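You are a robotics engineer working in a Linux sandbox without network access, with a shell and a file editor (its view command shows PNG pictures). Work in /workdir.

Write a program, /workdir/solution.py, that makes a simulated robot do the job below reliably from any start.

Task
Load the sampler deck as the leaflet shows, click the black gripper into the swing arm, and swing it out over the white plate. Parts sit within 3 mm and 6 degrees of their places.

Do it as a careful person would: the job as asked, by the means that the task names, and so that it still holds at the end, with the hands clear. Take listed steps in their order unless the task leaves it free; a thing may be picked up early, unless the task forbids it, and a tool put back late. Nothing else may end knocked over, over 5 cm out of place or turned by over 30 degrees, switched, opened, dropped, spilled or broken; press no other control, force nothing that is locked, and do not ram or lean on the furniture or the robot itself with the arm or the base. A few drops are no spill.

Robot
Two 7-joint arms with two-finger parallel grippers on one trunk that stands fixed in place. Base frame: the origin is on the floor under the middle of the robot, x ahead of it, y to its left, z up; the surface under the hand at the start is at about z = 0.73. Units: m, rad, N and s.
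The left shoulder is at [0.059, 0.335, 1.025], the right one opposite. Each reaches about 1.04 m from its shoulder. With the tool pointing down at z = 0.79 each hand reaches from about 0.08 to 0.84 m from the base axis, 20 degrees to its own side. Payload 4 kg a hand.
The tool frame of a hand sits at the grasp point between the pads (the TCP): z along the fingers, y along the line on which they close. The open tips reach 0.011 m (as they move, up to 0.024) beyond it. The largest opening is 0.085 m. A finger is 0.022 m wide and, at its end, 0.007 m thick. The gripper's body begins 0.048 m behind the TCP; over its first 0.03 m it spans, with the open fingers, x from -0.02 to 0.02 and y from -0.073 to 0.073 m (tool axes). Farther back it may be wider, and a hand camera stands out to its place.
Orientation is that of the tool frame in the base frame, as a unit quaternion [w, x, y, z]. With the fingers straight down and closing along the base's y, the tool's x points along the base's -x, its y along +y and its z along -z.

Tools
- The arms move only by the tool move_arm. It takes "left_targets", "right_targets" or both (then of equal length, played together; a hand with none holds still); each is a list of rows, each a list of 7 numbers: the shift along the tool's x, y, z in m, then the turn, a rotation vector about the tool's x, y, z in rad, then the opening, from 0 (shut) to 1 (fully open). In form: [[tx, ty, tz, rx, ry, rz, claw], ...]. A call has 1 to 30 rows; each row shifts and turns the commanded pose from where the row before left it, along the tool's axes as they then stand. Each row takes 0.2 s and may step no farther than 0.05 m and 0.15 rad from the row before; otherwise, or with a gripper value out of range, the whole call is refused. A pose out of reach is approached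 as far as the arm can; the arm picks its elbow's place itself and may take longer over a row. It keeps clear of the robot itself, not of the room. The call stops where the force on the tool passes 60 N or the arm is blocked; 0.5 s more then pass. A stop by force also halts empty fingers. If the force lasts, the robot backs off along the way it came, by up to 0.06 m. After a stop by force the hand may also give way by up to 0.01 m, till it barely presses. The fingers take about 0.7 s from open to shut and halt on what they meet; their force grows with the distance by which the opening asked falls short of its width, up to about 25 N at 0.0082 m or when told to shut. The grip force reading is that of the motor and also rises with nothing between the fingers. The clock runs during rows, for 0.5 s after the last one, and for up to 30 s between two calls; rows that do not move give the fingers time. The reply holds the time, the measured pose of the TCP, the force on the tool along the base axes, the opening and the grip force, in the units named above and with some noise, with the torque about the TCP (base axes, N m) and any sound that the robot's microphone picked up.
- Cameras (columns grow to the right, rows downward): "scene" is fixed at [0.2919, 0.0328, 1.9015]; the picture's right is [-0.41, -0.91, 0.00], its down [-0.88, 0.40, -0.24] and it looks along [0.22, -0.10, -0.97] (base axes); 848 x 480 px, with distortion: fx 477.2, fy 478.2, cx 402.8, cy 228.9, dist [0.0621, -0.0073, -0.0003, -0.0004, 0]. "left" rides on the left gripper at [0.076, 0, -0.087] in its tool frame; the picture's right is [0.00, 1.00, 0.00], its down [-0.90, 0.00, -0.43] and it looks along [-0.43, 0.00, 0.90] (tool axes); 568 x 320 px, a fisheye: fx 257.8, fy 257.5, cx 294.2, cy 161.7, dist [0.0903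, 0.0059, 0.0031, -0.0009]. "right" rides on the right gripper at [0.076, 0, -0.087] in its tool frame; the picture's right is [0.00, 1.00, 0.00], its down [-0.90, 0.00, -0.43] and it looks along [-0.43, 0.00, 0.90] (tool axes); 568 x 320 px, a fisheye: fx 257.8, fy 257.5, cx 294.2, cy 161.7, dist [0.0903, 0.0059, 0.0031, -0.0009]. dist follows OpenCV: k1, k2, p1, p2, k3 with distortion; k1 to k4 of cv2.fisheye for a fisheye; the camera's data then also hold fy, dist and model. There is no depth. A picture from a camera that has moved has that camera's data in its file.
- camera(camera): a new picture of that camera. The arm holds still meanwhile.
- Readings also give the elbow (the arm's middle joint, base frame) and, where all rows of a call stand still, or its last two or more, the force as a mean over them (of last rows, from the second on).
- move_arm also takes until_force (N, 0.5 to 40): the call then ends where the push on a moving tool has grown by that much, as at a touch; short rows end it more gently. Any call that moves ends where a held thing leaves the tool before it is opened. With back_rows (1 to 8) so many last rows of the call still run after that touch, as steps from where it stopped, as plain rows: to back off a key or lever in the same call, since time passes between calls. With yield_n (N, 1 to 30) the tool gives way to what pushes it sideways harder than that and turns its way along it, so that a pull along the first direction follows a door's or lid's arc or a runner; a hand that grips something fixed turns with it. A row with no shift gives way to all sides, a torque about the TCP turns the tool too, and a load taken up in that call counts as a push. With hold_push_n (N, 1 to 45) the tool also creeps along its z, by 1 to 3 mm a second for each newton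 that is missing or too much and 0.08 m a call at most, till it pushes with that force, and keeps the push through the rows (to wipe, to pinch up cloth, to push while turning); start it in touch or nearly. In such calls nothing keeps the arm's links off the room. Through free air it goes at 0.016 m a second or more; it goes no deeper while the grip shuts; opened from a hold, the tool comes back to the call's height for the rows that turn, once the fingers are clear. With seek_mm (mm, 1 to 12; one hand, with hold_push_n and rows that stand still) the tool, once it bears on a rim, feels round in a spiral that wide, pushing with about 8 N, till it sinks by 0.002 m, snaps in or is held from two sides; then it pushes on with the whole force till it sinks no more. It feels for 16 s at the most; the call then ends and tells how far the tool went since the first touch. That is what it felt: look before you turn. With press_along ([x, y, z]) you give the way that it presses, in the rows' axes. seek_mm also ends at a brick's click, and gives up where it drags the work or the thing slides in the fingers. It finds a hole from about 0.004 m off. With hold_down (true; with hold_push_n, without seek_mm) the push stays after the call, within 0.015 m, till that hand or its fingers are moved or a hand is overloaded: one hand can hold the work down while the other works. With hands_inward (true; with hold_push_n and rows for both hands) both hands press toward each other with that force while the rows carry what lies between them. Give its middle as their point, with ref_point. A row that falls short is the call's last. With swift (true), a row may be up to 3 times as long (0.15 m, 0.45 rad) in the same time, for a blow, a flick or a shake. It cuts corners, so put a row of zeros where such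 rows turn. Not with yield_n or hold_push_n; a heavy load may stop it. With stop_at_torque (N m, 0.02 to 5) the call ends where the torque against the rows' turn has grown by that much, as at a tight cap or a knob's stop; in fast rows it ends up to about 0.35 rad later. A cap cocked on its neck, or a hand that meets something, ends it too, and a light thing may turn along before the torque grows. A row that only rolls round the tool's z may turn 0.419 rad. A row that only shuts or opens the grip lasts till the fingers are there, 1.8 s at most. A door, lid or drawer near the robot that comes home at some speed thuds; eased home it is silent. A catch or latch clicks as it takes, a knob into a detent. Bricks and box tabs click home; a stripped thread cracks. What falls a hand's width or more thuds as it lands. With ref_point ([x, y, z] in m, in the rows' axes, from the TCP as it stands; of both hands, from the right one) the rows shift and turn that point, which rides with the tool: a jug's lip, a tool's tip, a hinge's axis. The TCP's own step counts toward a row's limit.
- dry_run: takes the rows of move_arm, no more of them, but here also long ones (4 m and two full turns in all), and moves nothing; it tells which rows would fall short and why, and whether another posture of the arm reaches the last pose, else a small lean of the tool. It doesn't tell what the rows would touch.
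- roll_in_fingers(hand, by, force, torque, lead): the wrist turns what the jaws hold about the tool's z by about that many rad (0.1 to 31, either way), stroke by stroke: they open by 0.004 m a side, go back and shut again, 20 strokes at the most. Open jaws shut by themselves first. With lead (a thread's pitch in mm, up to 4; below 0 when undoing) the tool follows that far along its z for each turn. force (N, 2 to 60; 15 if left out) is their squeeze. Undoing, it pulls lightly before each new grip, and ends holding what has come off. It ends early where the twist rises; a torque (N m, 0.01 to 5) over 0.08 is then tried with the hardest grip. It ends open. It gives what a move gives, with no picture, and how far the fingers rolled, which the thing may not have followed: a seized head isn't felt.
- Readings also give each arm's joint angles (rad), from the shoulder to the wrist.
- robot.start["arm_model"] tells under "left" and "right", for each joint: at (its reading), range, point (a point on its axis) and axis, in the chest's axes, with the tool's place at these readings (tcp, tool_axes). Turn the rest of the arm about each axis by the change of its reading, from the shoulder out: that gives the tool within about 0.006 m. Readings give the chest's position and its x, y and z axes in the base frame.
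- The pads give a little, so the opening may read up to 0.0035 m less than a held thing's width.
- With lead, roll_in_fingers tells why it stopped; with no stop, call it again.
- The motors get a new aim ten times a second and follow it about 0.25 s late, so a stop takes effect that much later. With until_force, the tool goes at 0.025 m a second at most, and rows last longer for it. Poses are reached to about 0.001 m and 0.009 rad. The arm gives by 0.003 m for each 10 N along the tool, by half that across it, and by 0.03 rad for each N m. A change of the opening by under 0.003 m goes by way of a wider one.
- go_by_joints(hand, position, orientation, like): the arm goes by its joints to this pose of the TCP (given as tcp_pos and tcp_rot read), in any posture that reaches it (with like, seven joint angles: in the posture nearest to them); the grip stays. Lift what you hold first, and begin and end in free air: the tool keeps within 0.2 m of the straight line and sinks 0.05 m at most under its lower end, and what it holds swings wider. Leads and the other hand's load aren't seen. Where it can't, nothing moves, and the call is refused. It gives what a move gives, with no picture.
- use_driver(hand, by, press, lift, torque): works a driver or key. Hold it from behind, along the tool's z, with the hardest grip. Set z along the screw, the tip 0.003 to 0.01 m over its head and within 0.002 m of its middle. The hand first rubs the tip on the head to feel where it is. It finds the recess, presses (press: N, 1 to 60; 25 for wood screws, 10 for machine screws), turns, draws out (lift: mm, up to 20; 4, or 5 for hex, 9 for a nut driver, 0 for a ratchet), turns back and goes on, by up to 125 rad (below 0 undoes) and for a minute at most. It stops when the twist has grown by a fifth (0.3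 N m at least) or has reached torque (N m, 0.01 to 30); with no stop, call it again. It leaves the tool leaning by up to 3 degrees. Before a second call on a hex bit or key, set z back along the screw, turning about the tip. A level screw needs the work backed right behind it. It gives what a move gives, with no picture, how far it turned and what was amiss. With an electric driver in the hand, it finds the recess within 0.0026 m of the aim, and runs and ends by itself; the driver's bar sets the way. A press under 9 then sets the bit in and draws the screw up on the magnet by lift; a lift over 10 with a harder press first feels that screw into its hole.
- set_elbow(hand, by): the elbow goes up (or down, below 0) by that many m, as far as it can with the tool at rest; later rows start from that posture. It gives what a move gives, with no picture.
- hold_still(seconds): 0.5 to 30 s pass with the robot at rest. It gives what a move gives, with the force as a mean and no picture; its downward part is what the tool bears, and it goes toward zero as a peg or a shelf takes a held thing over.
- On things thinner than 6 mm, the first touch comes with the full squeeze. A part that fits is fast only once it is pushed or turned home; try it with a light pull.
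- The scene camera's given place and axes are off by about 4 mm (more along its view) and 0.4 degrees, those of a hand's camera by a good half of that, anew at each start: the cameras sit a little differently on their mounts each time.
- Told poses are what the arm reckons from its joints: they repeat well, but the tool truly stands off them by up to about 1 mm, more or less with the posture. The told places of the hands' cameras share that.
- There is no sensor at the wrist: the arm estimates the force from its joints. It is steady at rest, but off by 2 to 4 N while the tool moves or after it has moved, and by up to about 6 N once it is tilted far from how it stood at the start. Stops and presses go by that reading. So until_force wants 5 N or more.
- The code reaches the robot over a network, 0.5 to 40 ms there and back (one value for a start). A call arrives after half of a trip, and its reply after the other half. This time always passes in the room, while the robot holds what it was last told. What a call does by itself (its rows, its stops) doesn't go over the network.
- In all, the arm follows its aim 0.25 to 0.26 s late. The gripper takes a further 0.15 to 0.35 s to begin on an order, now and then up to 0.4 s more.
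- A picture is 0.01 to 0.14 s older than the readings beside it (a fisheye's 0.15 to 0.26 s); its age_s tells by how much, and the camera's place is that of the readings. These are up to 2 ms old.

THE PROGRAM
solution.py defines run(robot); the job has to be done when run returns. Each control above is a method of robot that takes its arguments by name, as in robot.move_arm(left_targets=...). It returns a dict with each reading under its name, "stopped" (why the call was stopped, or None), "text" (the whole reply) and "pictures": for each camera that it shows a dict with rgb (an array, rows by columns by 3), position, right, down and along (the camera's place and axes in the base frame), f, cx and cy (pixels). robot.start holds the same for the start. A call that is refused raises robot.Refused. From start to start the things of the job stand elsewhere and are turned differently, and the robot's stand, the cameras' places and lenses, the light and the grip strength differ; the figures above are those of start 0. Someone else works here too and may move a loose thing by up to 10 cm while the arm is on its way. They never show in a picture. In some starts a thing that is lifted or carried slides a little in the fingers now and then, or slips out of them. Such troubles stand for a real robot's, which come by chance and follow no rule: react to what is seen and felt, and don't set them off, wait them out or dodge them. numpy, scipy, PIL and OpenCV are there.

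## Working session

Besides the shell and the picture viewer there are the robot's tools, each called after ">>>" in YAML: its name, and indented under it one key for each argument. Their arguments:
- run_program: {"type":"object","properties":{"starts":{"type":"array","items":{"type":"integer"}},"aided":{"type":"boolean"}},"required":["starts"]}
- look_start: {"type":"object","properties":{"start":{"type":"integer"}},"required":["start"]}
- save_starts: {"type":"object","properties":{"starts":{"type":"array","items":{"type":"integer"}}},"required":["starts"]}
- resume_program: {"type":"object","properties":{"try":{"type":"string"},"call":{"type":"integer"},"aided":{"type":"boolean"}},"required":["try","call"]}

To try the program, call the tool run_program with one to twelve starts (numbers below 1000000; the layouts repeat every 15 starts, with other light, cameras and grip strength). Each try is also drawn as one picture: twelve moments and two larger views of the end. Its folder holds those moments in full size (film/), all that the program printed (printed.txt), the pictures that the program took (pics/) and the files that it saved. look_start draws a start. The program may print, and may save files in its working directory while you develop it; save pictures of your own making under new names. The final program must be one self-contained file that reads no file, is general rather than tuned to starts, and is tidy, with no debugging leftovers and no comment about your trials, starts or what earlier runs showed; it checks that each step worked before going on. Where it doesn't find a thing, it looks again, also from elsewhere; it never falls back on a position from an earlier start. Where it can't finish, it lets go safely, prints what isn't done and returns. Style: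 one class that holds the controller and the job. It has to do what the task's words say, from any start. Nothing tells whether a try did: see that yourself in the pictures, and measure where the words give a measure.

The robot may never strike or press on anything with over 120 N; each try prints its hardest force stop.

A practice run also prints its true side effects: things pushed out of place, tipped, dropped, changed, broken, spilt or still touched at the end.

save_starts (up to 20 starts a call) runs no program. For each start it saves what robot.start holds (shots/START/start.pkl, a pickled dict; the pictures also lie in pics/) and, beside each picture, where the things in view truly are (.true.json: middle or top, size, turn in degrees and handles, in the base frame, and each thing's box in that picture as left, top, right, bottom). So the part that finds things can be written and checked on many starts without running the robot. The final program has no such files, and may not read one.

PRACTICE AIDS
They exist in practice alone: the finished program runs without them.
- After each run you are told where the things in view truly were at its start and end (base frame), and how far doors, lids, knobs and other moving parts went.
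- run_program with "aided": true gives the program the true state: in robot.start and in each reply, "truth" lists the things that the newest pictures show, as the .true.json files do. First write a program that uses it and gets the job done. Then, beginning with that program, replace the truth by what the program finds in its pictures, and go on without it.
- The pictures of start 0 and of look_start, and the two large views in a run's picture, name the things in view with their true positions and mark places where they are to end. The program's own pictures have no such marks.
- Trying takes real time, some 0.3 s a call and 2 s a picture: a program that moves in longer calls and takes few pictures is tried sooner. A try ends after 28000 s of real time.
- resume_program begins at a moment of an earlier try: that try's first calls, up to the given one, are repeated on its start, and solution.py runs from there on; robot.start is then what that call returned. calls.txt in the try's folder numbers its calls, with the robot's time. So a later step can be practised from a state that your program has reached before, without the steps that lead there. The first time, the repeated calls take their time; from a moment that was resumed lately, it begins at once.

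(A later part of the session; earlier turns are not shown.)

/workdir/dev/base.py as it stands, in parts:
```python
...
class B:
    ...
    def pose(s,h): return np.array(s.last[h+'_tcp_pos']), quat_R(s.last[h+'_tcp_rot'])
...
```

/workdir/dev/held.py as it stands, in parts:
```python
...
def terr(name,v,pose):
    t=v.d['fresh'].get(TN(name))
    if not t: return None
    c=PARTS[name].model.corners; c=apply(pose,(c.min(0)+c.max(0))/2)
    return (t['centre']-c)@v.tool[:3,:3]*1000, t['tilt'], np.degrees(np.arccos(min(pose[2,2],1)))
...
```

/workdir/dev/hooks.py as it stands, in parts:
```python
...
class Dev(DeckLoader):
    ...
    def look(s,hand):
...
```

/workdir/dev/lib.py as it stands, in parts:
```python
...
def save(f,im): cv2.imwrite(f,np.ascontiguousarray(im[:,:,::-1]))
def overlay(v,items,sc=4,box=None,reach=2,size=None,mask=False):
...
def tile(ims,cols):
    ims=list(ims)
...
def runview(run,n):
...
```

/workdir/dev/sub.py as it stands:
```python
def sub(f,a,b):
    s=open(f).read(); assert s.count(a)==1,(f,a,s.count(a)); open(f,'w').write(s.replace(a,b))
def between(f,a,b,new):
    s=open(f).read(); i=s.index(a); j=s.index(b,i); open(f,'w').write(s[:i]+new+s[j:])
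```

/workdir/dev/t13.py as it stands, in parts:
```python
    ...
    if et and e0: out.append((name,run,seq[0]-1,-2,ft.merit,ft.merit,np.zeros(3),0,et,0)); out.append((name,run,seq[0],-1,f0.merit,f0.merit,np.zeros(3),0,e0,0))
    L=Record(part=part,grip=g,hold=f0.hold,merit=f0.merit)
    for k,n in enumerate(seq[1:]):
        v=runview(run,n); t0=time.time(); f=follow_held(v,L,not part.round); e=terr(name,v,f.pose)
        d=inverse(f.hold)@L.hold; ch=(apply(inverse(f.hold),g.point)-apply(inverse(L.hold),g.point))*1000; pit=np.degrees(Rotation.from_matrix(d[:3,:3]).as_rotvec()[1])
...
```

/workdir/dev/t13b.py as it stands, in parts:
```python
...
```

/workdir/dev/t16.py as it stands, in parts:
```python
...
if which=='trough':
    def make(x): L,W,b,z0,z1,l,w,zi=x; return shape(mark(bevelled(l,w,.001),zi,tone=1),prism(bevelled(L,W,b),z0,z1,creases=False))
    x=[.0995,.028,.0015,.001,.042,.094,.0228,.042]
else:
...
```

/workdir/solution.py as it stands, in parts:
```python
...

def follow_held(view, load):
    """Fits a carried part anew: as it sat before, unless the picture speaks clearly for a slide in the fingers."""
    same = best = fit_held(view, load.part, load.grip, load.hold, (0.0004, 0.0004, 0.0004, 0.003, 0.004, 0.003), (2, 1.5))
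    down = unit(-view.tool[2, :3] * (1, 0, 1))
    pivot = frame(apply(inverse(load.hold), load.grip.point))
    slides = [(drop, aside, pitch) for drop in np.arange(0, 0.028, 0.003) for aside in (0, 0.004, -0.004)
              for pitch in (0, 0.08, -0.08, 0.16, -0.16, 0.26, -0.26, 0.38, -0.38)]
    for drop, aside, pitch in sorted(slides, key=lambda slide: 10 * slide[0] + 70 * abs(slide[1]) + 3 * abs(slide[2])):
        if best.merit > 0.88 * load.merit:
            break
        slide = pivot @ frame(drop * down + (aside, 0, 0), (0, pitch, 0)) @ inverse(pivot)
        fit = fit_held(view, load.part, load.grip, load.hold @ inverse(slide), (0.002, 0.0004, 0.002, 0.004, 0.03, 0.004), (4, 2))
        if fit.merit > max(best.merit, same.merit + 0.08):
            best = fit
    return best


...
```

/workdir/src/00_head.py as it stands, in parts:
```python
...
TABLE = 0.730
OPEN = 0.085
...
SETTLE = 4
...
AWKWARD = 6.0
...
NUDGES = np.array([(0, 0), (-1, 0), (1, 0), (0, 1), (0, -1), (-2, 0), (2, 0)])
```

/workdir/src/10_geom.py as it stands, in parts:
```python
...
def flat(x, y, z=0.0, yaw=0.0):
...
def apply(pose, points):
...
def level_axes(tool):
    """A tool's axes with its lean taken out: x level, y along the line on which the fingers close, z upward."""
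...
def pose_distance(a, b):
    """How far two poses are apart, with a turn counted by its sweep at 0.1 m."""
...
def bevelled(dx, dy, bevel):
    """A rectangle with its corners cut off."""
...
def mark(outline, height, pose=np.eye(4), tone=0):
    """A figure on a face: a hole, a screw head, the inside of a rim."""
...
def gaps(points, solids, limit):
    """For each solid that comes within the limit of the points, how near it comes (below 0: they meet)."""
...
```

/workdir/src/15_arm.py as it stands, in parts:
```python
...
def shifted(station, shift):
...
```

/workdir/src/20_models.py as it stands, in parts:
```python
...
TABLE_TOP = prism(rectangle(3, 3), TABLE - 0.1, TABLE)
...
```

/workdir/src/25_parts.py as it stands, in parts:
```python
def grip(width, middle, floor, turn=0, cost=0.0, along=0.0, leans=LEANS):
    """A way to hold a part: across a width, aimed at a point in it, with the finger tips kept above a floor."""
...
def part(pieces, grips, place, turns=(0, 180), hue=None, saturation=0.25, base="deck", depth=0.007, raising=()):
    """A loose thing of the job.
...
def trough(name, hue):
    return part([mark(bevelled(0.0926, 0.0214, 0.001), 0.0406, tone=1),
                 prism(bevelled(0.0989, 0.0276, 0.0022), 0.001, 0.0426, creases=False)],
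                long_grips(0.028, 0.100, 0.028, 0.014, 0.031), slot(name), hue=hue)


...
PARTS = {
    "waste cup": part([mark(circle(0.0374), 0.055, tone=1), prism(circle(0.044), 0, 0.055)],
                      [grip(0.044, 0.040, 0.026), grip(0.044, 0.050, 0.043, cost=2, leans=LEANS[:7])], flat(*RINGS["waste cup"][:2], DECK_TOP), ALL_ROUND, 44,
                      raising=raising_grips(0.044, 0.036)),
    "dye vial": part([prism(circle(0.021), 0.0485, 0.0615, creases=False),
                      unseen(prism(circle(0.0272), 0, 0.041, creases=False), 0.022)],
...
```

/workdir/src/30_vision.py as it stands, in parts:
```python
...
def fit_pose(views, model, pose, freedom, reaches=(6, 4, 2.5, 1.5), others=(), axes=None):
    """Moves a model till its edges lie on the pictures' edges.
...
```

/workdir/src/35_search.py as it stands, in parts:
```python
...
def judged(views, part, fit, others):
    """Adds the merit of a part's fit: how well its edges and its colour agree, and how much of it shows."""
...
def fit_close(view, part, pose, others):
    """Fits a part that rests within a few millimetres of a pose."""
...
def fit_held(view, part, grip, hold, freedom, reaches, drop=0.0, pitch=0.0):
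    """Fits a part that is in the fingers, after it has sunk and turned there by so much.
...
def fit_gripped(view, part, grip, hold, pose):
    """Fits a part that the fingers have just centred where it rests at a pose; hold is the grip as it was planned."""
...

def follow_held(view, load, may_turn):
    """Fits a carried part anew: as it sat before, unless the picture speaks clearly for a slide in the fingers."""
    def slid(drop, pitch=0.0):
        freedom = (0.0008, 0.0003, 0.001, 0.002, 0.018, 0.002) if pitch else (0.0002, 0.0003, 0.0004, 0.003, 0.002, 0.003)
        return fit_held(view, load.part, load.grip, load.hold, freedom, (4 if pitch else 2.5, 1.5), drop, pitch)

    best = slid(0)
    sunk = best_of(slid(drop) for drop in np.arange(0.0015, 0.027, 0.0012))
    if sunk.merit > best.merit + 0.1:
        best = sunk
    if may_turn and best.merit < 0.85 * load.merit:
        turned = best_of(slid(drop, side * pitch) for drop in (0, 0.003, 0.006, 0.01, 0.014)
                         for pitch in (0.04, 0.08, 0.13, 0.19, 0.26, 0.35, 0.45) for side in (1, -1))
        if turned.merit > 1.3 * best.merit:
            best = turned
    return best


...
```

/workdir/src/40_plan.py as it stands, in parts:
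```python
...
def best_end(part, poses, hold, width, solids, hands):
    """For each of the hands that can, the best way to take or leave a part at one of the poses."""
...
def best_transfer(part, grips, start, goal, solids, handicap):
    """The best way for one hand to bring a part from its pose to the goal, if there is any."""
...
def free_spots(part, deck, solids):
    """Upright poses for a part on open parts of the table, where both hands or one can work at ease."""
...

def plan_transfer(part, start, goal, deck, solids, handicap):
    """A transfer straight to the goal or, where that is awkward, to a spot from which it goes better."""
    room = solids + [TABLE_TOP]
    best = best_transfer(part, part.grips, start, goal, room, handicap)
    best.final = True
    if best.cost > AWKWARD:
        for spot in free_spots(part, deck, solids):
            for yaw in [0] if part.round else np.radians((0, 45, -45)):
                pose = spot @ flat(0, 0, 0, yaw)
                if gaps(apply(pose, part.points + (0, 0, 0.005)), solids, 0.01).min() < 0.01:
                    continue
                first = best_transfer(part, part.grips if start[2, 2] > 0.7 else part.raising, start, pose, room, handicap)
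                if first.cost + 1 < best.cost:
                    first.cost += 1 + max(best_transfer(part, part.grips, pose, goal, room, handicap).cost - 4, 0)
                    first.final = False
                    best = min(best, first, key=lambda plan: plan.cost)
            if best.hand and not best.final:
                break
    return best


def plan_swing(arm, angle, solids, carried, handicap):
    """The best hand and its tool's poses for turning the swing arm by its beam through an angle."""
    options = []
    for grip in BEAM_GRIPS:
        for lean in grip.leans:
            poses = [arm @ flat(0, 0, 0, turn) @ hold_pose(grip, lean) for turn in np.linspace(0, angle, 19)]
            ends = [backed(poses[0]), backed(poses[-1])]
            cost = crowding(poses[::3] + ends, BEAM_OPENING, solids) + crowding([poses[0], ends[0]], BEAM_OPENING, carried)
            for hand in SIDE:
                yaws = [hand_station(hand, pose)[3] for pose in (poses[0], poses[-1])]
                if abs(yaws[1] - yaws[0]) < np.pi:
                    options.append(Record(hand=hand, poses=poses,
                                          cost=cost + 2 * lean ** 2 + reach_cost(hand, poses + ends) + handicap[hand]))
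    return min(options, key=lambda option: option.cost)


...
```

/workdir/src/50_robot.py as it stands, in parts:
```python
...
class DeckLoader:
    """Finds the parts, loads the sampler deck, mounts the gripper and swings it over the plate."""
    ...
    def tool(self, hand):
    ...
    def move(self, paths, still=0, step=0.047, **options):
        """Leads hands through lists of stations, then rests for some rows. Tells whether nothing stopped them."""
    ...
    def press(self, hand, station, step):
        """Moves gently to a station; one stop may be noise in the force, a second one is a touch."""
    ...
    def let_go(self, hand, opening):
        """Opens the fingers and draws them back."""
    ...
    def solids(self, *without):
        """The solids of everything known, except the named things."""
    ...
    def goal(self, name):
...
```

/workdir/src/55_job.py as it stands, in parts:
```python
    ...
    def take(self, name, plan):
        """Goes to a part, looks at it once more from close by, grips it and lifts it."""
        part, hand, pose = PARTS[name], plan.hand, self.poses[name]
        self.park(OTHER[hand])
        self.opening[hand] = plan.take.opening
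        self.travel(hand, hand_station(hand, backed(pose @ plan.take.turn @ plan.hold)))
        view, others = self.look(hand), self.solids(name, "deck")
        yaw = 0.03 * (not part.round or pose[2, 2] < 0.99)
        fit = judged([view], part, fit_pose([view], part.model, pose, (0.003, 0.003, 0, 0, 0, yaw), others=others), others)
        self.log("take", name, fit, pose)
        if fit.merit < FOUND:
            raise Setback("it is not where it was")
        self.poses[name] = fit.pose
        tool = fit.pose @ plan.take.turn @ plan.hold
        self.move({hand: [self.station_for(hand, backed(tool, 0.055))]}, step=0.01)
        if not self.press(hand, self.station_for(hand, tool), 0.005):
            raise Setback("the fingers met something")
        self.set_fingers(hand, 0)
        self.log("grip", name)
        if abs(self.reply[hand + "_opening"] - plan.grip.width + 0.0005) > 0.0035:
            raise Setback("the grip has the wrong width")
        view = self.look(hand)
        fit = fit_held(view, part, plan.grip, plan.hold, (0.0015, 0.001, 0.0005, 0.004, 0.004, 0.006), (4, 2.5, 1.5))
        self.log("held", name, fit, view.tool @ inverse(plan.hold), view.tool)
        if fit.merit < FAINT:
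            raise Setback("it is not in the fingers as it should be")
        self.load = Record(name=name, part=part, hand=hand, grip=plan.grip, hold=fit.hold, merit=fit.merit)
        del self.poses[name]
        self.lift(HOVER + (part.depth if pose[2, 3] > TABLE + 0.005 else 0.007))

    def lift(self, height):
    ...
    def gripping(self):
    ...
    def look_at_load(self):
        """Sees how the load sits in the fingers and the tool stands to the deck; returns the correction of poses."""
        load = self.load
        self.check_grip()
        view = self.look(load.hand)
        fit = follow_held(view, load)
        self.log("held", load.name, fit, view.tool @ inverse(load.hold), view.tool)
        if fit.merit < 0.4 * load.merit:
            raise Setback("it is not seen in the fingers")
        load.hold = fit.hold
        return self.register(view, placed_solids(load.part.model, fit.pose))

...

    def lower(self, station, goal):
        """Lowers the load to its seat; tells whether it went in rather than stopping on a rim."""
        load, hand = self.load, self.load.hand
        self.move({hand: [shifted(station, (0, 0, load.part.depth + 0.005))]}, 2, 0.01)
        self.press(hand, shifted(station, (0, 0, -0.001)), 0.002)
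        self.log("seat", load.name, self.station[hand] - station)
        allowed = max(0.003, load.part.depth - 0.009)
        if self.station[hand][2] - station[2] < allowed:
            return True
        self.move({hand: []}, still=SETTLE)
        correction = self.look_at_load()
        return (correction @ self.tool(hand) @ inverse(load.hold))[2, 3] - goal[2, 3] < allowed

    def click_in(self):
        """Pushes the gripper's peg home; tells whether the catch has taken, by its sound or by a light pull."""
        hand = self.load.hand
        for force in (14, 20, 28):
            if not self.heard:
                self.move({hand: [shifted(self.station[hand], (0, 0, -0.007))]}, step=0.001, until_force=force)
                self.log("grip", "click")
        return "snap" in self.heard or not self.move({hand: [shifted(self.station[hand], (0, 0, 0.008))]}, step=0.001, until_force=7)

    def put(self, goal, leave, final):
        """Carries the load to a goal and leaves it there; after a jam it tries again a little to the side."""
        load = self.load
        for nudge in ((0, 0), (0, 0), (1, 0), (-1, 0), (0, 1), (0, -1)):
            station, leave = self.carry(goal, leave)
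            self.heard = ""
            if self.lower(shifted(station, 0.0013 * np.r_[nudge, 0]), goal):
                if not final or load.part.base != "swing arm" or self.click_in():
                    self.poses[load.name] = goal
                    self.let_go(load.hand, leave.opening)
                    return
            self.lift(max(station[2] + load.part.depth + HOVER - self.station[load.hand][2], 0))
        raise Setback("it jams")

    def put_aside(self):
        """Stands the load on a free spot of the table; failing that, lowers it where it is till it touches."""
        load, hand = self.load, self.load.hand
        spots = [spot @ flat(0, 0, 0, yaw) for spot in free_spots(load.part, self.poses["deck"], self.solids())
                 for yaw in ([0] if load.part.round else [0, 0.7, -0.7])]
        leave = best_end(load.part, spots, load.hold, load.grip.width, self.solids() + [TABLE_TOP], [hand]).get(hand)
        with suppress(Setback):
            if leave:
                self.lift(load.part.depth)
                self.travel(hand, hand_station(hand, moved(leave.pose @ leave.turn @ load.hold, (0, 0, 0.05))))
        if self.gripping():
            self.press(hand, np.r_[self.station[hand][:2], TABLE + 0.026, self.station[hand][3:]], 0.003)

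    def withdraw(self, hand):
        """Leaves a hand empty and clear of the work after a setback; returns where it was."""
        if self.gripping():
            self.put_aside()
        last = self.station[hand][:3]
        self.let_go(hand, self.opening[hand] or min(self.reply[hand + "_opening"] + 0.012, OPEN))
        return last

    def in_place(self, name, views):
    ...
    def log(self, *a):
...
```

```bash
cd /workdir && cat > dev/t14.py <<'EOF'
exec(open('/workdir/dev/held.py').read())
ims=[]
for a in sys.argv[1:]:
    run,n=a.split(':'); n=int(n); v=runview(run,n); name,g,hold=v.d['extra']; g=Record(**g); part=PARTS[name]
    vt=runview(run,n-1); s=DeckLoader.__new__(DeckLoader); s.poses=vt.d['poses']
    ft=fit_close(vt,part,s.poses[name],s.solids(name,'deck'))
    turn=min((flat(0,0,0,a) for a in part.turns),key=lambda T:pose_distance(ft.pose@T@hold,v.tool))
    f0=fit_gripped(v,part,g,hold,ft.pose@turn); print(terr(name,vt,ft.pose),terr(name,v,f0.pose),[round(fit_gripped(v,part,g,hold,ft.pose@turn@flat(x,0)).merit,2) for x in (-.003,-.0015,0,.0015,.003)])
    ims+=[overlay(vt,[(part.model,ft.pose)],size=500),overlay(v,[(part.model,f0.pose)],size=500)]
save('v/a.png',tile(ims,4 if len(ims)>4 else 2))
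EOF
python dev/t14.py 017_start41:30 016_start6:30
```

```text
(array([ 1.3998, -0.5354,  0.8012]), 0, np.float64(1.2074182697257333e-06)) (array([2.3183, 0.1575, 0.84  ]), 0, np.float64(0.2136734681449158)) [np.float64(0.53), np.float64(0.55), np.float64(0.42), np.float64(0.43), np.float64(0.43)]
(array([ 1.7805, -0.1437,  0.7933]), 0, np.float64(0.0)) (array([2.1384, 0.426 , 0.3381]), 0, np.float64(0.11177564701266729)) [np.float64(0.74), np.float64(0.76), np.float64(0.56), np.float64(0.58), np.float64(0.59)]
```

View /workdir/v/a.png

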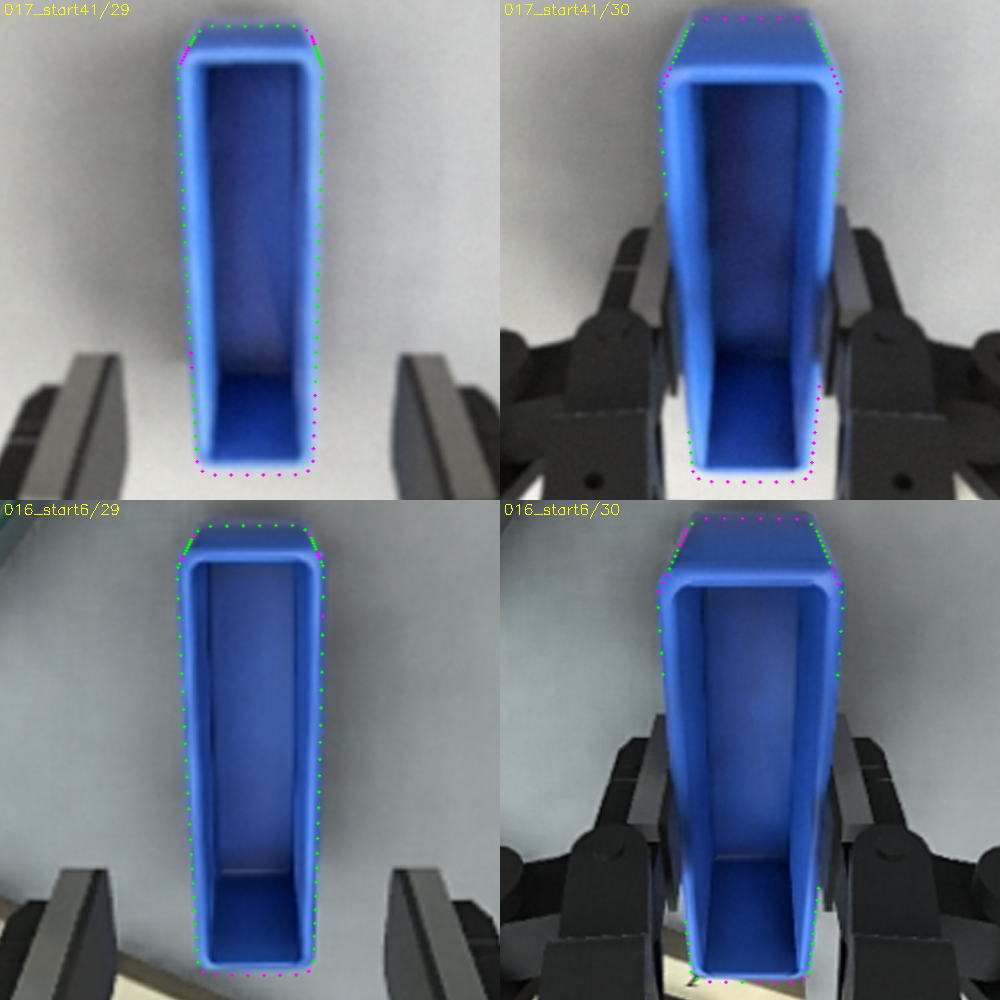

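```bash
cd /workdir && sed -i 's/shape(mark(bevelled(l,w,.001),zi,tone=1)/shape(mark(bevelled(l,w,zi),z1,tone=1)/; s/x=\[.0995,.028,.0015,.001,.042,.094,.0228,.042\]/x=[.0995,.0276,.002,.0006,.042,.094,.0228,.0015]/' dev/t16.py && python dev/t16.py trough
```

```text
49 [0.028, 0.1, 0.042]
old
take agr 0.82 [-0.    0.26 -0.02] [0.53 0.65 0.1 ] [1.3 1.2 0.4]
grip agr 0.73 [0.03 0.23 0.01] [0.49 0.47 0.09] [1.  1.  0.3]
take agr 0.82 [-0.4   0.37 -0.1 ] [1.02 0.68 0.24] [2.8 2.  1. ]
grip agr 0.73 [-0.15  0.21 -0.01] [0.74 0.49 0.14] [3.  1.2 0.5]
[0.099  0.0276 0.002  0.0011 0.042  0.094  0.0223 0.0015] 0.7325089479218215
[0.099  0.0276 0.002  0.0011 0.0426 0.094  0.0223 0.0012] 0.7396081354824305
take agr 0.79 [ 0.04  0.25 -0.03] [0.46 0.66 0.11] [1.3 1.2 0.5]
grip agr 0.69 [-0.1   0.25  0.01] [0.44 0.48 0.09] [0.9 1.  0.3]
take agr 0.81 [ 0.02  0.37 -0.04] [0.48 0.69 0.12] [1.4 1.9 0.5]
grip agr 0.67 [0.   0.27 0.02] [0.85 0.49 0.24] [2.7 1.1 1. ]
```

```bash
cd /workdir && python - <<'EOF'
exec(open('dev/sub.py').read())
P='src/25_parts.py'
sub(P,'mark(bevelled(0.0926, 0.0214, 0.001), 0.0406, tone=1)','mark(bevelled(0.094, 0.0223, 0.0012), 0.0426, tone=1)')
sub(P,'bevelled(0.0989, 0.0276, 0.0022), 0.001,','bevelled(0.099, 0.0276, 0.002), 0.001,')
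J='src/55_job.py'
sub(J,'''        view, others = self.look(hand), self.solids(name, "deck")
        yaw = 0.03 * (not part.round or pose[2, 2] < 0.99)
        fit = judged([view], part, fit_pose([view], part.model, pose, (0.003, 0.003, 0, 0, 0, yaw), others=others), others)
''','''        fit = fit_close(self.look(hand), part, pose, self.solids(name, "deck"))
''')
sub(J,'''        fit = fit_held(view, part, plan.grip, plan.hold, (0.0015, 0.001, 0.0005, 0.004, 0.004, 0.006), (4, 2.5, 1.5))
''','''        fit = fit_gripped(view, part, plan.grip, plan.hold, self.poses[name] @ plan.take.turn)
''')
sub(J,'''hold=fit.hold, merit=fit.merit)''','''hold=fit.hold, first_hold=fit.hold,
                           merit=fit.merit, may_turn=not part.round)''')
sub(J,'follow_held(view, load)','follow_held(view, load)')
sub('src/35_search.py','def follow_held(view, load, may_turn):','def follow_held(view, load):')
sub('src/35_search.py','if may_turn and best','if load.may_turn and best')
sub(J,'if fit.merit < 0.4 * load.merit:','if fit.merit < 0.35 * load.merit:')
between(J,'    def lower(self','    def click_in','''    def lower(self, station, goal):
        """Lowers the load to its seat; tells whether it went in rather than stopping on a rim."""
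        load, hand = self.load, self.load.hand
        sunk = np.clip((load.hold - load.first_hold)[2, 3], 0, 0.01)
        self.move({hand: [shifted(station, (0, 0, load.part.depth + 0.005))]}, 2, 0.01)
        self.press(hand, shifted(station, (0, 0, -0.001 - sunk)), 0.002)
        self.log("seat", load.name, self.station[hand] - station)
        allowed = max(0.003, load.part.depth - 0.009)
        if self.station[hand][2] - station[2] < allowed:
            return True
        self.move({hand: []}, still=SETTLE)
        correction = self.look_at_load()
        return (correction @ self.tool(hand) @ inverse(load.hold))[2, 3] - goal[2, 3] < allowed

''')
sub(J,'''        for nudge in ((0, 0), (0, 0), (1, 0), (-1, 0), (0, 1), (0, -1)):
''','''        for nudge in NUDGES:
''')
sub(J,'''            if self.lower(shifted(station, 0.0013 * np.r_[nudge, 0]), goal):
''','''            if self.lower(shifted(station, 0.0012 * level_axes(self.tool(load.hand))[:, :2] @ nudge), goal):
''')
between(J,'    def put_aside(self','    def withdraw','''    def put_aside(self):
        """Stands the load on a free spot of the table; failing that, lowers it where it is till it touches."""
        load, hand = self.load, self.load.hand
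        spots = [spot @ flat(0, 0, 0, yaw) for spot in free_spots(load.part, self.poses["deck"], self.solids())
                 for yaw in ([0] if load.part.round else [0, 0.7, -0.7])]
        leave = best_end(load.part, spots, load.hold, load.grip.width, self.solids() + [TABLE_TOP], [hand]).get(hand)
        with suppress(Setback):
            if leave:
                self.lift(load.part.depth)
                load.may_turn = True
                self.put(leave.pose, leave, False)
        if self.gripping():
            self.press(hand, np.r_[self.station[hand][:2], TABLE + 0.026, self.station[hand][3:]], 0.003)

''')
sub(J,'''        last = self.station[hand][:3]
        self.let_go(hand, self.opening[hand] or min(self.reply[hand + "_opening"] + 0.012, OPEN))
        return last
''','''        last = self.station[hand][:3]
        self.let_go(hand, self.opening[hand] or min(max(self.reply[hand + "_opening"] + 0.012, 0.03), OPEN))
        return last
''')
between('src/40_plan.py','def plan_transfer','def plan_swing','''def plan_transfer(part, start, goal, deck, solids, handicap):
    """A transfer straight to the goal or, where that is awkward or the part lies on its side, to a free spot first."""
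    room, upright = solids + [TABLE_TOP], start[2, 2] > 0.7
    best = best_transfer(part, part.grips if upright else [], start, goal, room, handicap)
    best.final = True
    if best.cost > AWKWARD:
        for spot in free_spots(part, deck, solids):
            for yaw in [0] if part.round else np.radians((0, 45, -45)):
                pose = spot @ flat(0, 0, 0, yaw)
                if gaps(apply(pose, part.points + (0, 0, 0.005)), solids, 0.01).min() < 0.01:
                    continue
                first = best_transfer(part, part.grips if upright else part.raising, start, pose, room, handicap)
                if first.cost + 1 < best.cost:
                    first.cost += 1 + max(best_transfer(part, part.grips, pose, goal, room, handicap).cost - 4, 0)
                    first.final = False
                    best = min(best, first, key=lambda plan: plan.cost)
            if best.hand and not best.final:
                break
    return best


''')
EOF
sed -i 's/L=Record(part=part,grip=g,hold=f0.hold,merit=f0.merit)/L=Record(part=part,grip=g,hold=f0.hold,merit=f0.merit,may_turn=not part.round)/; s/follow_held(v,L,not part.round)/follow_held(v,L)/' dev/t13.py
./build.sh dev/hooks.py; rm /tmp/t13_*; (python dev/t13.py a 015 016 & python dev/t13.py b 017; wait); python dev/t13b.py | grep -v cover; python dev/t11.py 017
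```

```text
1530 solution.py
505 time 0.046222095678348354 0.6339974403381348
assay plate   017_start39 v60 k0 ref 0.62 m 0.61 change [0.5 0.  1.9] 0.2 err [0, -1, 1] tilt 0 est 0.3
assay plate   017_start42 v58 k-1 ref 0.61 m 0.61 change [0. 0. 0.] 0.0 err [2, -1, 0] tilt 0 est 0.3
assay plate   016_start5 v59 k0 ref 0.49 m 0.47 change [-2.3 -0.2  6.8] -0.1 err [0, 0, 1] tilt 2 est 0.2
assay plate   016_start7 v125 k0 ref 0.57 m 0.67 change [ 0.4 -0.1  6. ] 0.2 err [0, -1, 1] tilt 1 est 0.3
tube block    016_start7 v27 k0 ref 0.75 m 0.63 change [-0.1  0.   3.6] 0.0 err [0, -1, 1] tilt 0 est 0.3
orange trough 017_start39 v35 k0 ref 0.77 m 0.65 change [-1.2 -0.1  2.7] 0.0 err [-1, 0, 1] tilt 0 est 0.2
orange trough 016_start5 v35 k0 ref 0.79 m 0.76 change [-0.5  0.2  4.9] -0.0 err [0, 0, 1] tilt 0 est 0.3
black gripper 017_start43 v78 k0 ref 0.75 m 0.73 change [0.9 0.1 5.1] 0.0 err [1, 0, 0] tilt 0 est 0.2
tip rack      017_start42 v37 k-2 ref 0.84 m 0.84 change [0. 0. 0.] 0.0 err [-3, 0, 0] tilt 0 est 0.0
tip rack      016_start7 v42 k0 ref 0.60 m 0.51 change [0.1 0.3 3.8] 0.1 err [0, -1, -1] tilt 0 est 0.3
yellow tube   017_start41 v69 k1 ref 0.55 m 0.10 change [ 0.   0.3 -0. ] 0.0 err [5, 0, -2] tilt 32 est 23.5
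yellow tube   017_start42 v51 k0 ref 0.42 m 0.48 change [-0.1  0.2 -0.2] -0.0 err [-2, -1, 0] tilt 0 est 0.3
red tube      017_start42 v54 k-1 ref 0.60 m 0.60 change [0. 0. 0.] 0.0 err [-3, 0, 0] tilt 1 est 0.2
red tube      017_start42 v55 k0 ref 0.60 m 0.49 change [-0.1  0.1 -0.1] -0.0 err [-3, -2, 1] tilt 1 est 0.1
dye vial      016_start7 v23 k0 ref 0.63 m 0.42 change [-0.3  0.2  1.3] 0.0 err [2, -1, -1] tilt 0 est 0.5
dye vial      016_start8 v23 k0 ref 0.57 m 0.46 change [-0.2 -0.2  1.3] -0.0 err [1, 0, 0] tilt 0 est 0.2
cup | m0.87 [0.1 0.1 0.6] [0.4 0.7 0.2]| m0.73 [ 0.7 -0.1 -0. ] [0.5 0.6 0.4]| m0.78 [ 0.5 -0.3  0.2] [0.6 0.7 0.3]
vial | m0.66 [ 0.5  0.  -0.1] [0.6 0.6 0.2]| m0.54 [ 0.5 -0.1  0.2] [0.5 0.5 0.2]| m0.52 [ 0.7 -0.4 -0. ] [0.9 0.6 0.5]
block | m0.83 [ 0.3 -0.3  0.3] [0.4 0.4 0. ]| m0.75 [ 0.4 -0.4  0.3] [0.7 0.3 0.2]| m0.67 [ 0.2 -0.4  0.4] [0.7 0.6 0.4]
ough | m0.79 [-0.1 -0.4  0.8] [0.4 0.7 0.1]| m0.71 [-0.  -0.3  0.7] [0.6 0.6 0.3]| m0.73 [-0.1 -0.2  0.6] [0.5 0.5 0.4]
rack | m0.85 [ 0.1 -0.3  0.3] [0.9 0.4 0. ]| m0.58 [ 0.4 -0.4 -0.1] [0.8 0.5 0.4]| m0.54 [ 0.2 -0.5 -0.5] [0.5 0.6 0.3]
tube | m0.76 [-0.1 -0.   1.3] [0.5 0.6 0.1]| m0.61 [-0.2 -0.1  0.3] [0.6 0.5 0.2]| m0.60 [-0.2 -0.1  0.7] [0.8 0.6 0.4]
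plate | m0.87 [ 0.4 -0.4  0.5] [0.5 0.5 0.1]| m0.58 [ 0.8 -0.3  0.3] [0.8 0.5 0.3]| m0.57 [ 0.3 -0.3  0.3] [0.6 0.7 0.4]
pper | m0.74 [ 0.4 -0.1 -0. ] [0.5 0.8 0.1]| m0.66 [ 0.6 -0.3 -0.1] [0.6 0.8 0.3]| m0.69 [ 0.8 -0.3 -0.2] [0.7 0.5 0.4]
017_start39 18s []
017_start40 17s []
017_start41 17s []
017_start42 19s [('blue tr', '0.68', '3')]
017_start43 19s []
017_start44 20s [('dye via', '0.52', '0')]
```

```bash
cd /workdir && ls && ls src dev && wc -l src/*.py solution.py && cat build.sh && cat dev/hooks.py
```

```text
__pycache__
build.sh
data
dev
pics
runs
set
shots
solution.py
src
start0
v
dev:
base.py
cam.py
collect.py
dg.py
fit2.py
fitdeck.py
fitparts.py
held.py
hooks.py
jr.py
lib.py
mounts.pkl
pv.py
show.py
sol_014.py
sol_015.py
sol_017.py
sub.py
t1.py
t10.py
t11.py
t12.py
t13.py
t13b.py
t14.py
t15.py
t16.py
t17.py
t17b.py
t2.py
t3.py
t4.py
t5.py
t6.py
t7.py
t8.py
t9.py
zv.py

src:
00_head.py
10_geom.py
15_arm.py
20_models.py
25_parts.py
30_vision.py
35_search.py
40_plan.py
50_robot.py
55_job.py
    28 src/00_head.py
   147 src/10_geom.py
    91 src/15_arm.py
    95 src/20_models.py
    91 src/25_parts.py
   136 src/30_vision.py
   177 src/35_search.py
   164 src/40_plan.py
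   268 src/50_robot.py
   284 src/55_job.py
  1530 solution.py
  3011 total
#!/bin/bash
cd /workdir; cat src/*.py "$@" > solution.py; python -m py_compile solution.py && wc -l solution.py


import pickle, time, traceback
def _mm(x): return np.round(np.asarray(x)*1000,1).tolist()
def _diff(a,b,axes=None):
    R=np.eye(3) if axes is None else axes[:3,:3]; o=b[:3,3] if axes is None else axes[:3,3]; d=a@inverse(b)
    return f"{_mm(R.T@(apply(d,o)-o))} {np.round(np.degrees(R.T@Rotation.from_matrix(d[:3,:3]).as_rotvec()),1).tolist()}"
_TN=lambda n:{'black gripper':'plate gripper'}.get(n,n.replace(' tube',' cryo tube'))
class Dev(DeckLoader):
    def __init__(s,robot):
        s.f=open('log.txt','w'); s.j=open('joints.txt','w'); s.n=0; s.hand='left'; s.truth={}; s.fresh={}; s.calls=0; s.extra=None
        class R:
            start=robot.start; Refused=robot.Refused
            def __getattr__(_,k):
                def call(**kw):
                    r=getattr(robot,k)(**kw); s.calls+=1
                    if r.get('truth') is not None and k=='camera':
                        s.fresh={t['name']:t for t in r['truth']}; s.truth.update(s.fresh)
                    if r.get('stopped') and 'as much as was asked' not in r['stopped']: s.say('    STOP',r['stopped'][:200])
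                    if r.get('heard'): s.say('    HEARD',r['heard'])
                    odd=[x[:230] for x in r['text'].split('\n') if any(w in x.lower() for w in('sound','reach','sank','heard'))]
                    if odd and k!='dry_run': s.say('   ',k,odd)
                    if 'left_joint angles' in r: print(s.calls,k,*(x for h in SIDE for x in (r[h+'_tcp_pos'],r[h+'_joint angles'],r[h+'_elbow'])),file=s.j,flush=True)
                    return r
                return call
        super().__init__(R())
    def say(s,*a): print(f"[{s.calls} {s.reply['time_s']:.0f}s]",*a,file=s.f,flush=True)
    def look(s,hand):
        v=super().look(hand); s.n+=1; s.hand=hand
        pickle.dump(dict(view={k:x for k,x in vars(v).items() if k!='image'},poses=s.poses,seated=s.seated,truth=s.truth,fresh=s.fresh,extra=s.extra),open(f'v{s.n:03}.pkl','wb')); return v
    def true(s,name,pose,axes=None):
        t=s.fresh.get(_TN(name))
        if not t: return ''
        c=PARTS[name].model.corners; c=apply(pose,(c.min(0)+c.max(0))/2); R=np.eye(3) if axes is None else axes[:3,:3]
        return f"TRUE-est {np.round((t['centre']-c)@R*1000).astype(int).tolist()} tilt {t['tilt']}"
    def log(s,kind,name,*a):
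        h=s.hand; r=s.reply; F=f"F{r[h+'_wrist_force']} op{r[h+'_opening']} g{r[h+'_grip_force']}"
        if kind=='plan':
            p=a[0]; s.extra=(name,vars(p.grip),p.hold); s.say('=====',name,p.hand,'w',p.grip.width,'turn',round(np.degrees(p.grip.turn)),'lean %.0f cost %.1f'%(np.degrees(np.arccos(np.clip(-p.hold[2,2],-1,1)))*np.sign(p.hold[2,0]),p.cost),_mm([p.take.opening,p.leave.opening]))
        elif kind in('take','held','inspect'): s.say(kind,name[:9] if kind=='inspect' else '',f'v{s.n}',_diff(a[0].pose,*a[1:]),'agr %.2f m %.2f n%d'%(a[0].agreement,getattr(a[0],'merit',-1),a[0].count),s.true(name,a[0].pose,*a[2:]))
        elif kind=='astray': f=a[0]; s.say(kind,name,'m %.2f'%f.merit,_mm(f.pose[:3,3]),'up %.2f'%f.pose[2,2],s.true(name,f.pose))
        elif kind=='grip': s.say(kind,F)
        elif kind=='align': s.say(kind,_mm(a[0]),'reg',_diff(a[1]@a[2].tool,a[2].tool))
        elif kind=='seat': s.say(kind,_mm(a[0]),F)
        else: s.say(kind,name,*a)
def run(robot):
    d=Dev(robot)
    try: d.run()
    except Exception: print(traceback.format_exc()[-400:]); d.say(traceback.format_exc()[-900:])
```

```bash
cd /workdir && cat src/00_head.py src/10_geom.py src/15_arm.py
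```

```text
from contextlib import suppress
from functools import lru_cache
from itertools import combinations
from types import SimpleNamespace as Record

import cv2
import numpy as np
from numpy.linalg import inv as inverse
from scipy.fft import fft2, ifft2
from scipy.spatial.transform import Rotation

TABLE = 0.730
OPEN = 0.085
PIXEL_NOISE = 1.0


SETTLE = 4
CORNERS = np.array([(x, y, z) for x in (-1, 1) for y in (-1, 1) for z in (0, 2)])
STANDOFF = 0.07
HOVER = 0.012
CLEARANCE = 0.018
LEANS = (0, 10, -10, 20, -20, 30, -30, 38, -38, 46, -46, 54)
FOUND = 0.3
AWKWARD = 6.0
FAINT = 0.2
SURE = 0.6
SEATED = 0.004
NUDGES = np.array([(0, 0), (-1, 0), (1, 0), (0, 1), (0, -1), (-2, 0), (2, 0)])
# ---------------------------------------------------------------- geometry

def unit(v):
    return v / (np.linalg.norm(v, axis=-1, keepdims=True) + 1e-12)


def frame(position=(0, 0, 0), rotation=(0, 0, 0)):
    """A 4 x 4 pose from a position and a rotation vector or matrix."""
    pose = np.eye(4)
    rotation = np.asarray(rotation, float)
    pose[:3, :3] = rotation if rotation.ndim == 2 else Rotation.from_rotvec(rotation).as_matrix()
    pose[:3, 3] = position
    return pose


def flat(x, y, z=0.0, yaw=0.0):
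    return frame((x, y, z), (0, 0, yaw))


def moved(pose, shift):
    return frame(pose[:3, 3] + shift, pose[:3, :3])


def apply(pose, points):
    return np.asarray(points, float) @ pose[:3, :3].T + pose[:3, 3]


def heading(pose):
    return np.arctan2(pose[1, 0], pose[0, 0])


def level_axes(tool):
    """A tool's axes with its lean taken out: x level, y along the line on which the fingers close, z upward."""
    x = unit(np.cross(tool[:3, 1], (0, 0, 1)))
    return np.c_[x, tool[:3, 1], np.cross(x, tool[:3, 1])]


def pose_distance(a, b):
    """How far two poses are apart, with a turn counted by its sweep at 0.1 m."""
    return np.linalg.norm((a - b)[:3, 3]) + 0.1 * Rotation.from_matrix(a[:3, :3].T @ b[:3, :3]).magnitude()


def wrap(angle, period=2 * np.pi):
    return (angle + period / 2) % period - period / 2


def rectangle(dx, dy, x=0.0, y=0.0):
    return np.array([[1, -1], [1, 1], [-1, 1], [-1, -1]]) * (dx / 2, dy / 2) + (x, y)


def bevelled(dx, dy, bevel):
    """A rectangle with its corners cut off."""
    return np.stack([rectangle(dx, dy) - np.sign(rectangle(dx, dy)) * np.array(cuts) * bevel
                     for cuts in ([(1, 0), (0, 1)] * 2, [(0, 1), (1, 0)] * 2)], 1).reshape(-1, 2)


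def circle(diameter, x=0.0, y=0.0, corners=24):
    angle = np.arange(corners) * 2 * np.pi / corners
    radius = diameter / (1 + np.cos(np.pi / corners))
    return radius * np.c_[np.cos(angle), np.sin(angle)] + (x, y)


def sample_edges(start, end, face_a, face_b, crease, inner, tone):
    """Points along edges; a row holds point, tangent, both faces' normals, a point inside, crease, tone."""
    rows = []
    for a, b, fa, fb, sharp in zip(start, end, face_a, face_b, crease):
        count = max(1, int(np.linalg.norm(b - a) / 0.0037))
        for t in (np.arange(count) + 0.5) / count:
            rows.append([*(a + t * (b - a)), *unit(b - a), *fa, *fb, *inner, sharp, tone])
    return np.array(rows)


def prism(outline, low, high, pose=np.eye(4), tone=0, creases=True):
    """A convex solid over a counterclockwise outline; tone 1: darker than its ground, -1: brighter."""
    count = len(outline)
    bottom, top = (apply(pose, np.c_[outline, np.full(count, z)]) for z in (low, high))
    up = np.tile(pose[:3, 2], (count, 1))
    walls = unit(np.cross(np.roll(top, -1, 0) - top, up))
    before = np.roll(walls, 1, 0)
    corners = np.r_[bottom, top]
    edges = sample_edges(np.r_[bottom, top, bottom], np.r_[np.roll(bottom, -1, 0), np.roll(top, -1, 0), top],
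                         np.r_[walls, walls, walls], np.r_[-up, up, before],
                         np.r_[np.ones(2 * count), (walls * before).sum(1) < 0.8] * creases, corners.mean(0), tone)
    normals = np.r_[walls, up[:1], -up[:1]]
    planes = np.c_[normals, -(normals * np.r_[top, top[:1], bottom[:1]]).sum(1)]
    return Record(edges=edges, planes=planes, corners=corners)


def mark(outline, height, pose=np.eye(4), tone=0):
    """A figure on a face: a hole, a screw head, the inside of a rim."""
    line = apply(pose, np.c_[outline, np.full(len(outline), height)])
    up = np.tile(pose[:3, 2], (len(line), 1))
    edges = sample_edges(line, np.roll(line, -1, 0), up, up, np.ones(len(line)), line.mean(0), tone)
    return Record(edges=edges, planes=None, corners=line)


def unseen(solid, below=np.inf):
    """A solid that takes up room but shows no edges below some height."""
    return Record(edges=solid.edges[solid.edges[:, 2] > below], planes=solid.planes, corners=solid.corners)


def shape(*pieces):
    """Solids and marks joined to one rigid thing."""
    solids = [piece for piece in pieces if piece.planes is not None]
    return Record(edges=np.concatenate([piece.edges for piece in pieces]),
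                  solids=[piece for piece in solids if np.ptp(piece.corners, axis=0).min() > 0.0065],
                  corners=np.concatenate([piece.corners for piece in solids or pieces]))


def placed_solids(model, pose):
    back = inverse(pose)
    return [Record(planes=solid.planes @ back, corners=apply(pose, solid.corners)) for solid in model.solids]


def scene(things):
    """Pairs of a shape and its pose, joined to one shape in the base frame."""
    edges = [np.c_[apply(pose, model.edges[:, :3]), (model.edges[:, 3:12].reshape(-1, 3) @ pose[:3, :3].T).reshape(-1, 9),
                   apply(pose, model.edges[:, 12:15]), model.edges[:, 15:]] for model, pose in things]
    return Record(edges=np.concatenate(edges), solids=[solid for thing in things for solid in placed_solids(*thing)])


def gaps(points, solids, limit):
    """For each solid that comes within the limit of the points, how near it comes (below 0: they meet)."""
    low, high = points.min(0), points.max(0)
    result = []
    for solid in solids:
        begin, end = solid.corners.min(0) - limit, solid.corners.max(0) + limit
        if (begin < high).all() and (end > low).all():
            near = points[((points > begin) & (points < end)).all(1)]
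            if len(near):
                result.append((near @ solid.planes[:, :3].T + solid.planes[:, 3]).max(1).min())
    return np.array([*result, limit]).clip(None, limit)


def hidden(points, eye, solids, skin=0.0004):
    """Which of the points lie behind one of the solids as seen from the eye."""
    result = np.zeros(len(points), bool)
    for solid in solids:
        depth = points @ solid.planes[:, :3].T + solid.planes[:, 3] + skin
        rate = (eye - points) @ solid.planes[:, :3].T
        cross = -depth / np.where(np.abs(rate) < 1e-9, 1e-9, rate)
        enter = np.where(rate < 0, cross, 0).max(1).clip(0)
        leave = np.where(rate >= 0, cross, 1).min(1).clip(None, 1)
        result |= enter < leave
    return result




# ---------------------------------------------------------------- the arms
# A station is a tool pose as [x, y, z, yaw, lean toward x, lean toward y]. The yaw counts on past half a turn, as
# the wrist does; at 0 the hand's camera stands toward the robot.

SIDE = {"left": 1, "right": -1}
OTHER = {"left": "right", "right": "left"}
DOWN = np.diag([-1.0, 1.0, -1.0])
BONES = (0.421, 0.314)


def station_pose(station):
    lean = Rotation.from_rotvec([station[5], -station[4], 0]) * Rotation.from_rotvec([0, 0, station[3]])
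    return frame(station[:3], lean.as_matrix() @ DOWN)


def pose_station(pose, near_yaw):
    along = pose[:3, 2]
    lean = unit(along[:2]) * np.arccos(np.clip(-along[2], -1, 1))
    yaw = heading(Rotation.from_rotvec([-lean[1], lean[0], 0]).as_matrix() @ pose[:3, :3] @ DOWN)
    return np.array([*pose[:3, 3], near_yaw + wrap(yaw - near_yaw), *lean])


def told_tool(reply, hand):
    w, x, y, z = reply[hand + "_tcp_rot"]
    return frame(reply[hand + "_tcp_pos"], Rotation.from_quat([x, y, z, w]).as_matrix())


def shifted(station, shift):
    return station + np.r_[shift, 0, 0, 0]


def arm_span(hand, station):
    """The line from the shoulder to the wrist."""
    return apply(station_pose(station), (0, 0, -0.31)) - (0.059, 0.335 * SIDE[hand], 1.025)


def posture(hand, station):
    """The arm with its elbow on top: its length, the upper arm's rise, the wrist's bend downward and its twist."""
    span = arm_span(hand, station)
    length, azimuth = np.linalg.norm(span), np.arctan2(span[1], span[0])
    rise, fall = (np.arccos(np.clip((a * a + length ** 2 - b * b) / (2 * a * length), -1, 1)) for a, b in (BONES, BONES[::-1]))
    elevation = np.arcsin(span[2] / length)
    forearm = Rotation.from_euler("ZY", (azimuth, np.pi / 2 - elevation + fall)).as_matrix()
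    x, y, z = forearm.T @ station_pose(station)[:3, :3]
    twist = station[3] - azimuth
    twist += wrap(np.arctan2(-z[1], -z[0]) - twist)
    return Record(length=length, rise=np.degrees(elevation + rise), bend=np.degrees(np.arctan2(x[2], z[2])),
                  twist=np.degrees(SIDE[hand] * twist), elbow=1.025 + BONES[0] * np.sin(elevation + rise))


def strain(hand, station):
    """How near a station is to the arm's limits and singular postures: 0 at ease, over 1 out of reach."""
    arm = posture(hand, station)
    return max(0, (arm.length - 0.66) / 0.06, (0.33 - arm.length) / 0.06, (arm.rise - 72) / 10, (22 - arm.bend) / 16,
               (arm.bend - 95) / 15, (50 - arm.twist) / 40, (arm.twist - 290) / 45)


def within_reach(hand, station):
    """The station, drawn toward the shoulder or pushed from it as far as the arm demands."""
    span = arm_span(hand, station)
    outward = np.r_[unit(span[:2]), 0]
    station = shifted(station, -max(np.linalg.norm(span[:2]) - np.sqrt(0.72 ** 2 - span[2] ** 2), 0) * outward)
    while posture(hand, station).rise > 81.5:
        station = shifted(station, 0.01 * outward)
    return station


def viewpoint(hand, target, distance, yaw, lean_x=0.0, lean_y=0.0):
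    """The station from which the hand's camera looks at a point; angles in degrees."""
    station = np.r_[target, np.radians([yaw, lean_x, lean_y])]
    station[:3] = apply(station_pose(station), np.array([0.43, 0, -0.903]) * distance - (0.076, 0, -0.087))
    return within_reach(hand, station)


def interpolate(stations, step=0.047, turn=0.13):
    """Evenly spaced stations along a path, without its first."""
    result = []
    for a, b in zip(stations, stations[1:]):
        size = max(np.linalg.norm((b - a)[:3]) / step, np.linalg.norm((b - a)[3:]) / turn)
        result += list(np.linspace(a, b, int(np.ceil(size - 0.002)) + 1)[1:])
    return result or [stations[-1]]


def tool_rows(stations, opening):
    """The rows of move_arm that lead from the first station through the others."""
    poses = [station_pose(station) for station in stations]
    steps = [inverse(a) @ b for a, b in zip(poses, poses[1:])]
    return [[*map(float, step[:3, 3]), *map(float, Rotation.from_matrix(step[:3, :3]).as_rotvec()),
             float(min(opening / OPEN, 1))] for step in steps]
```

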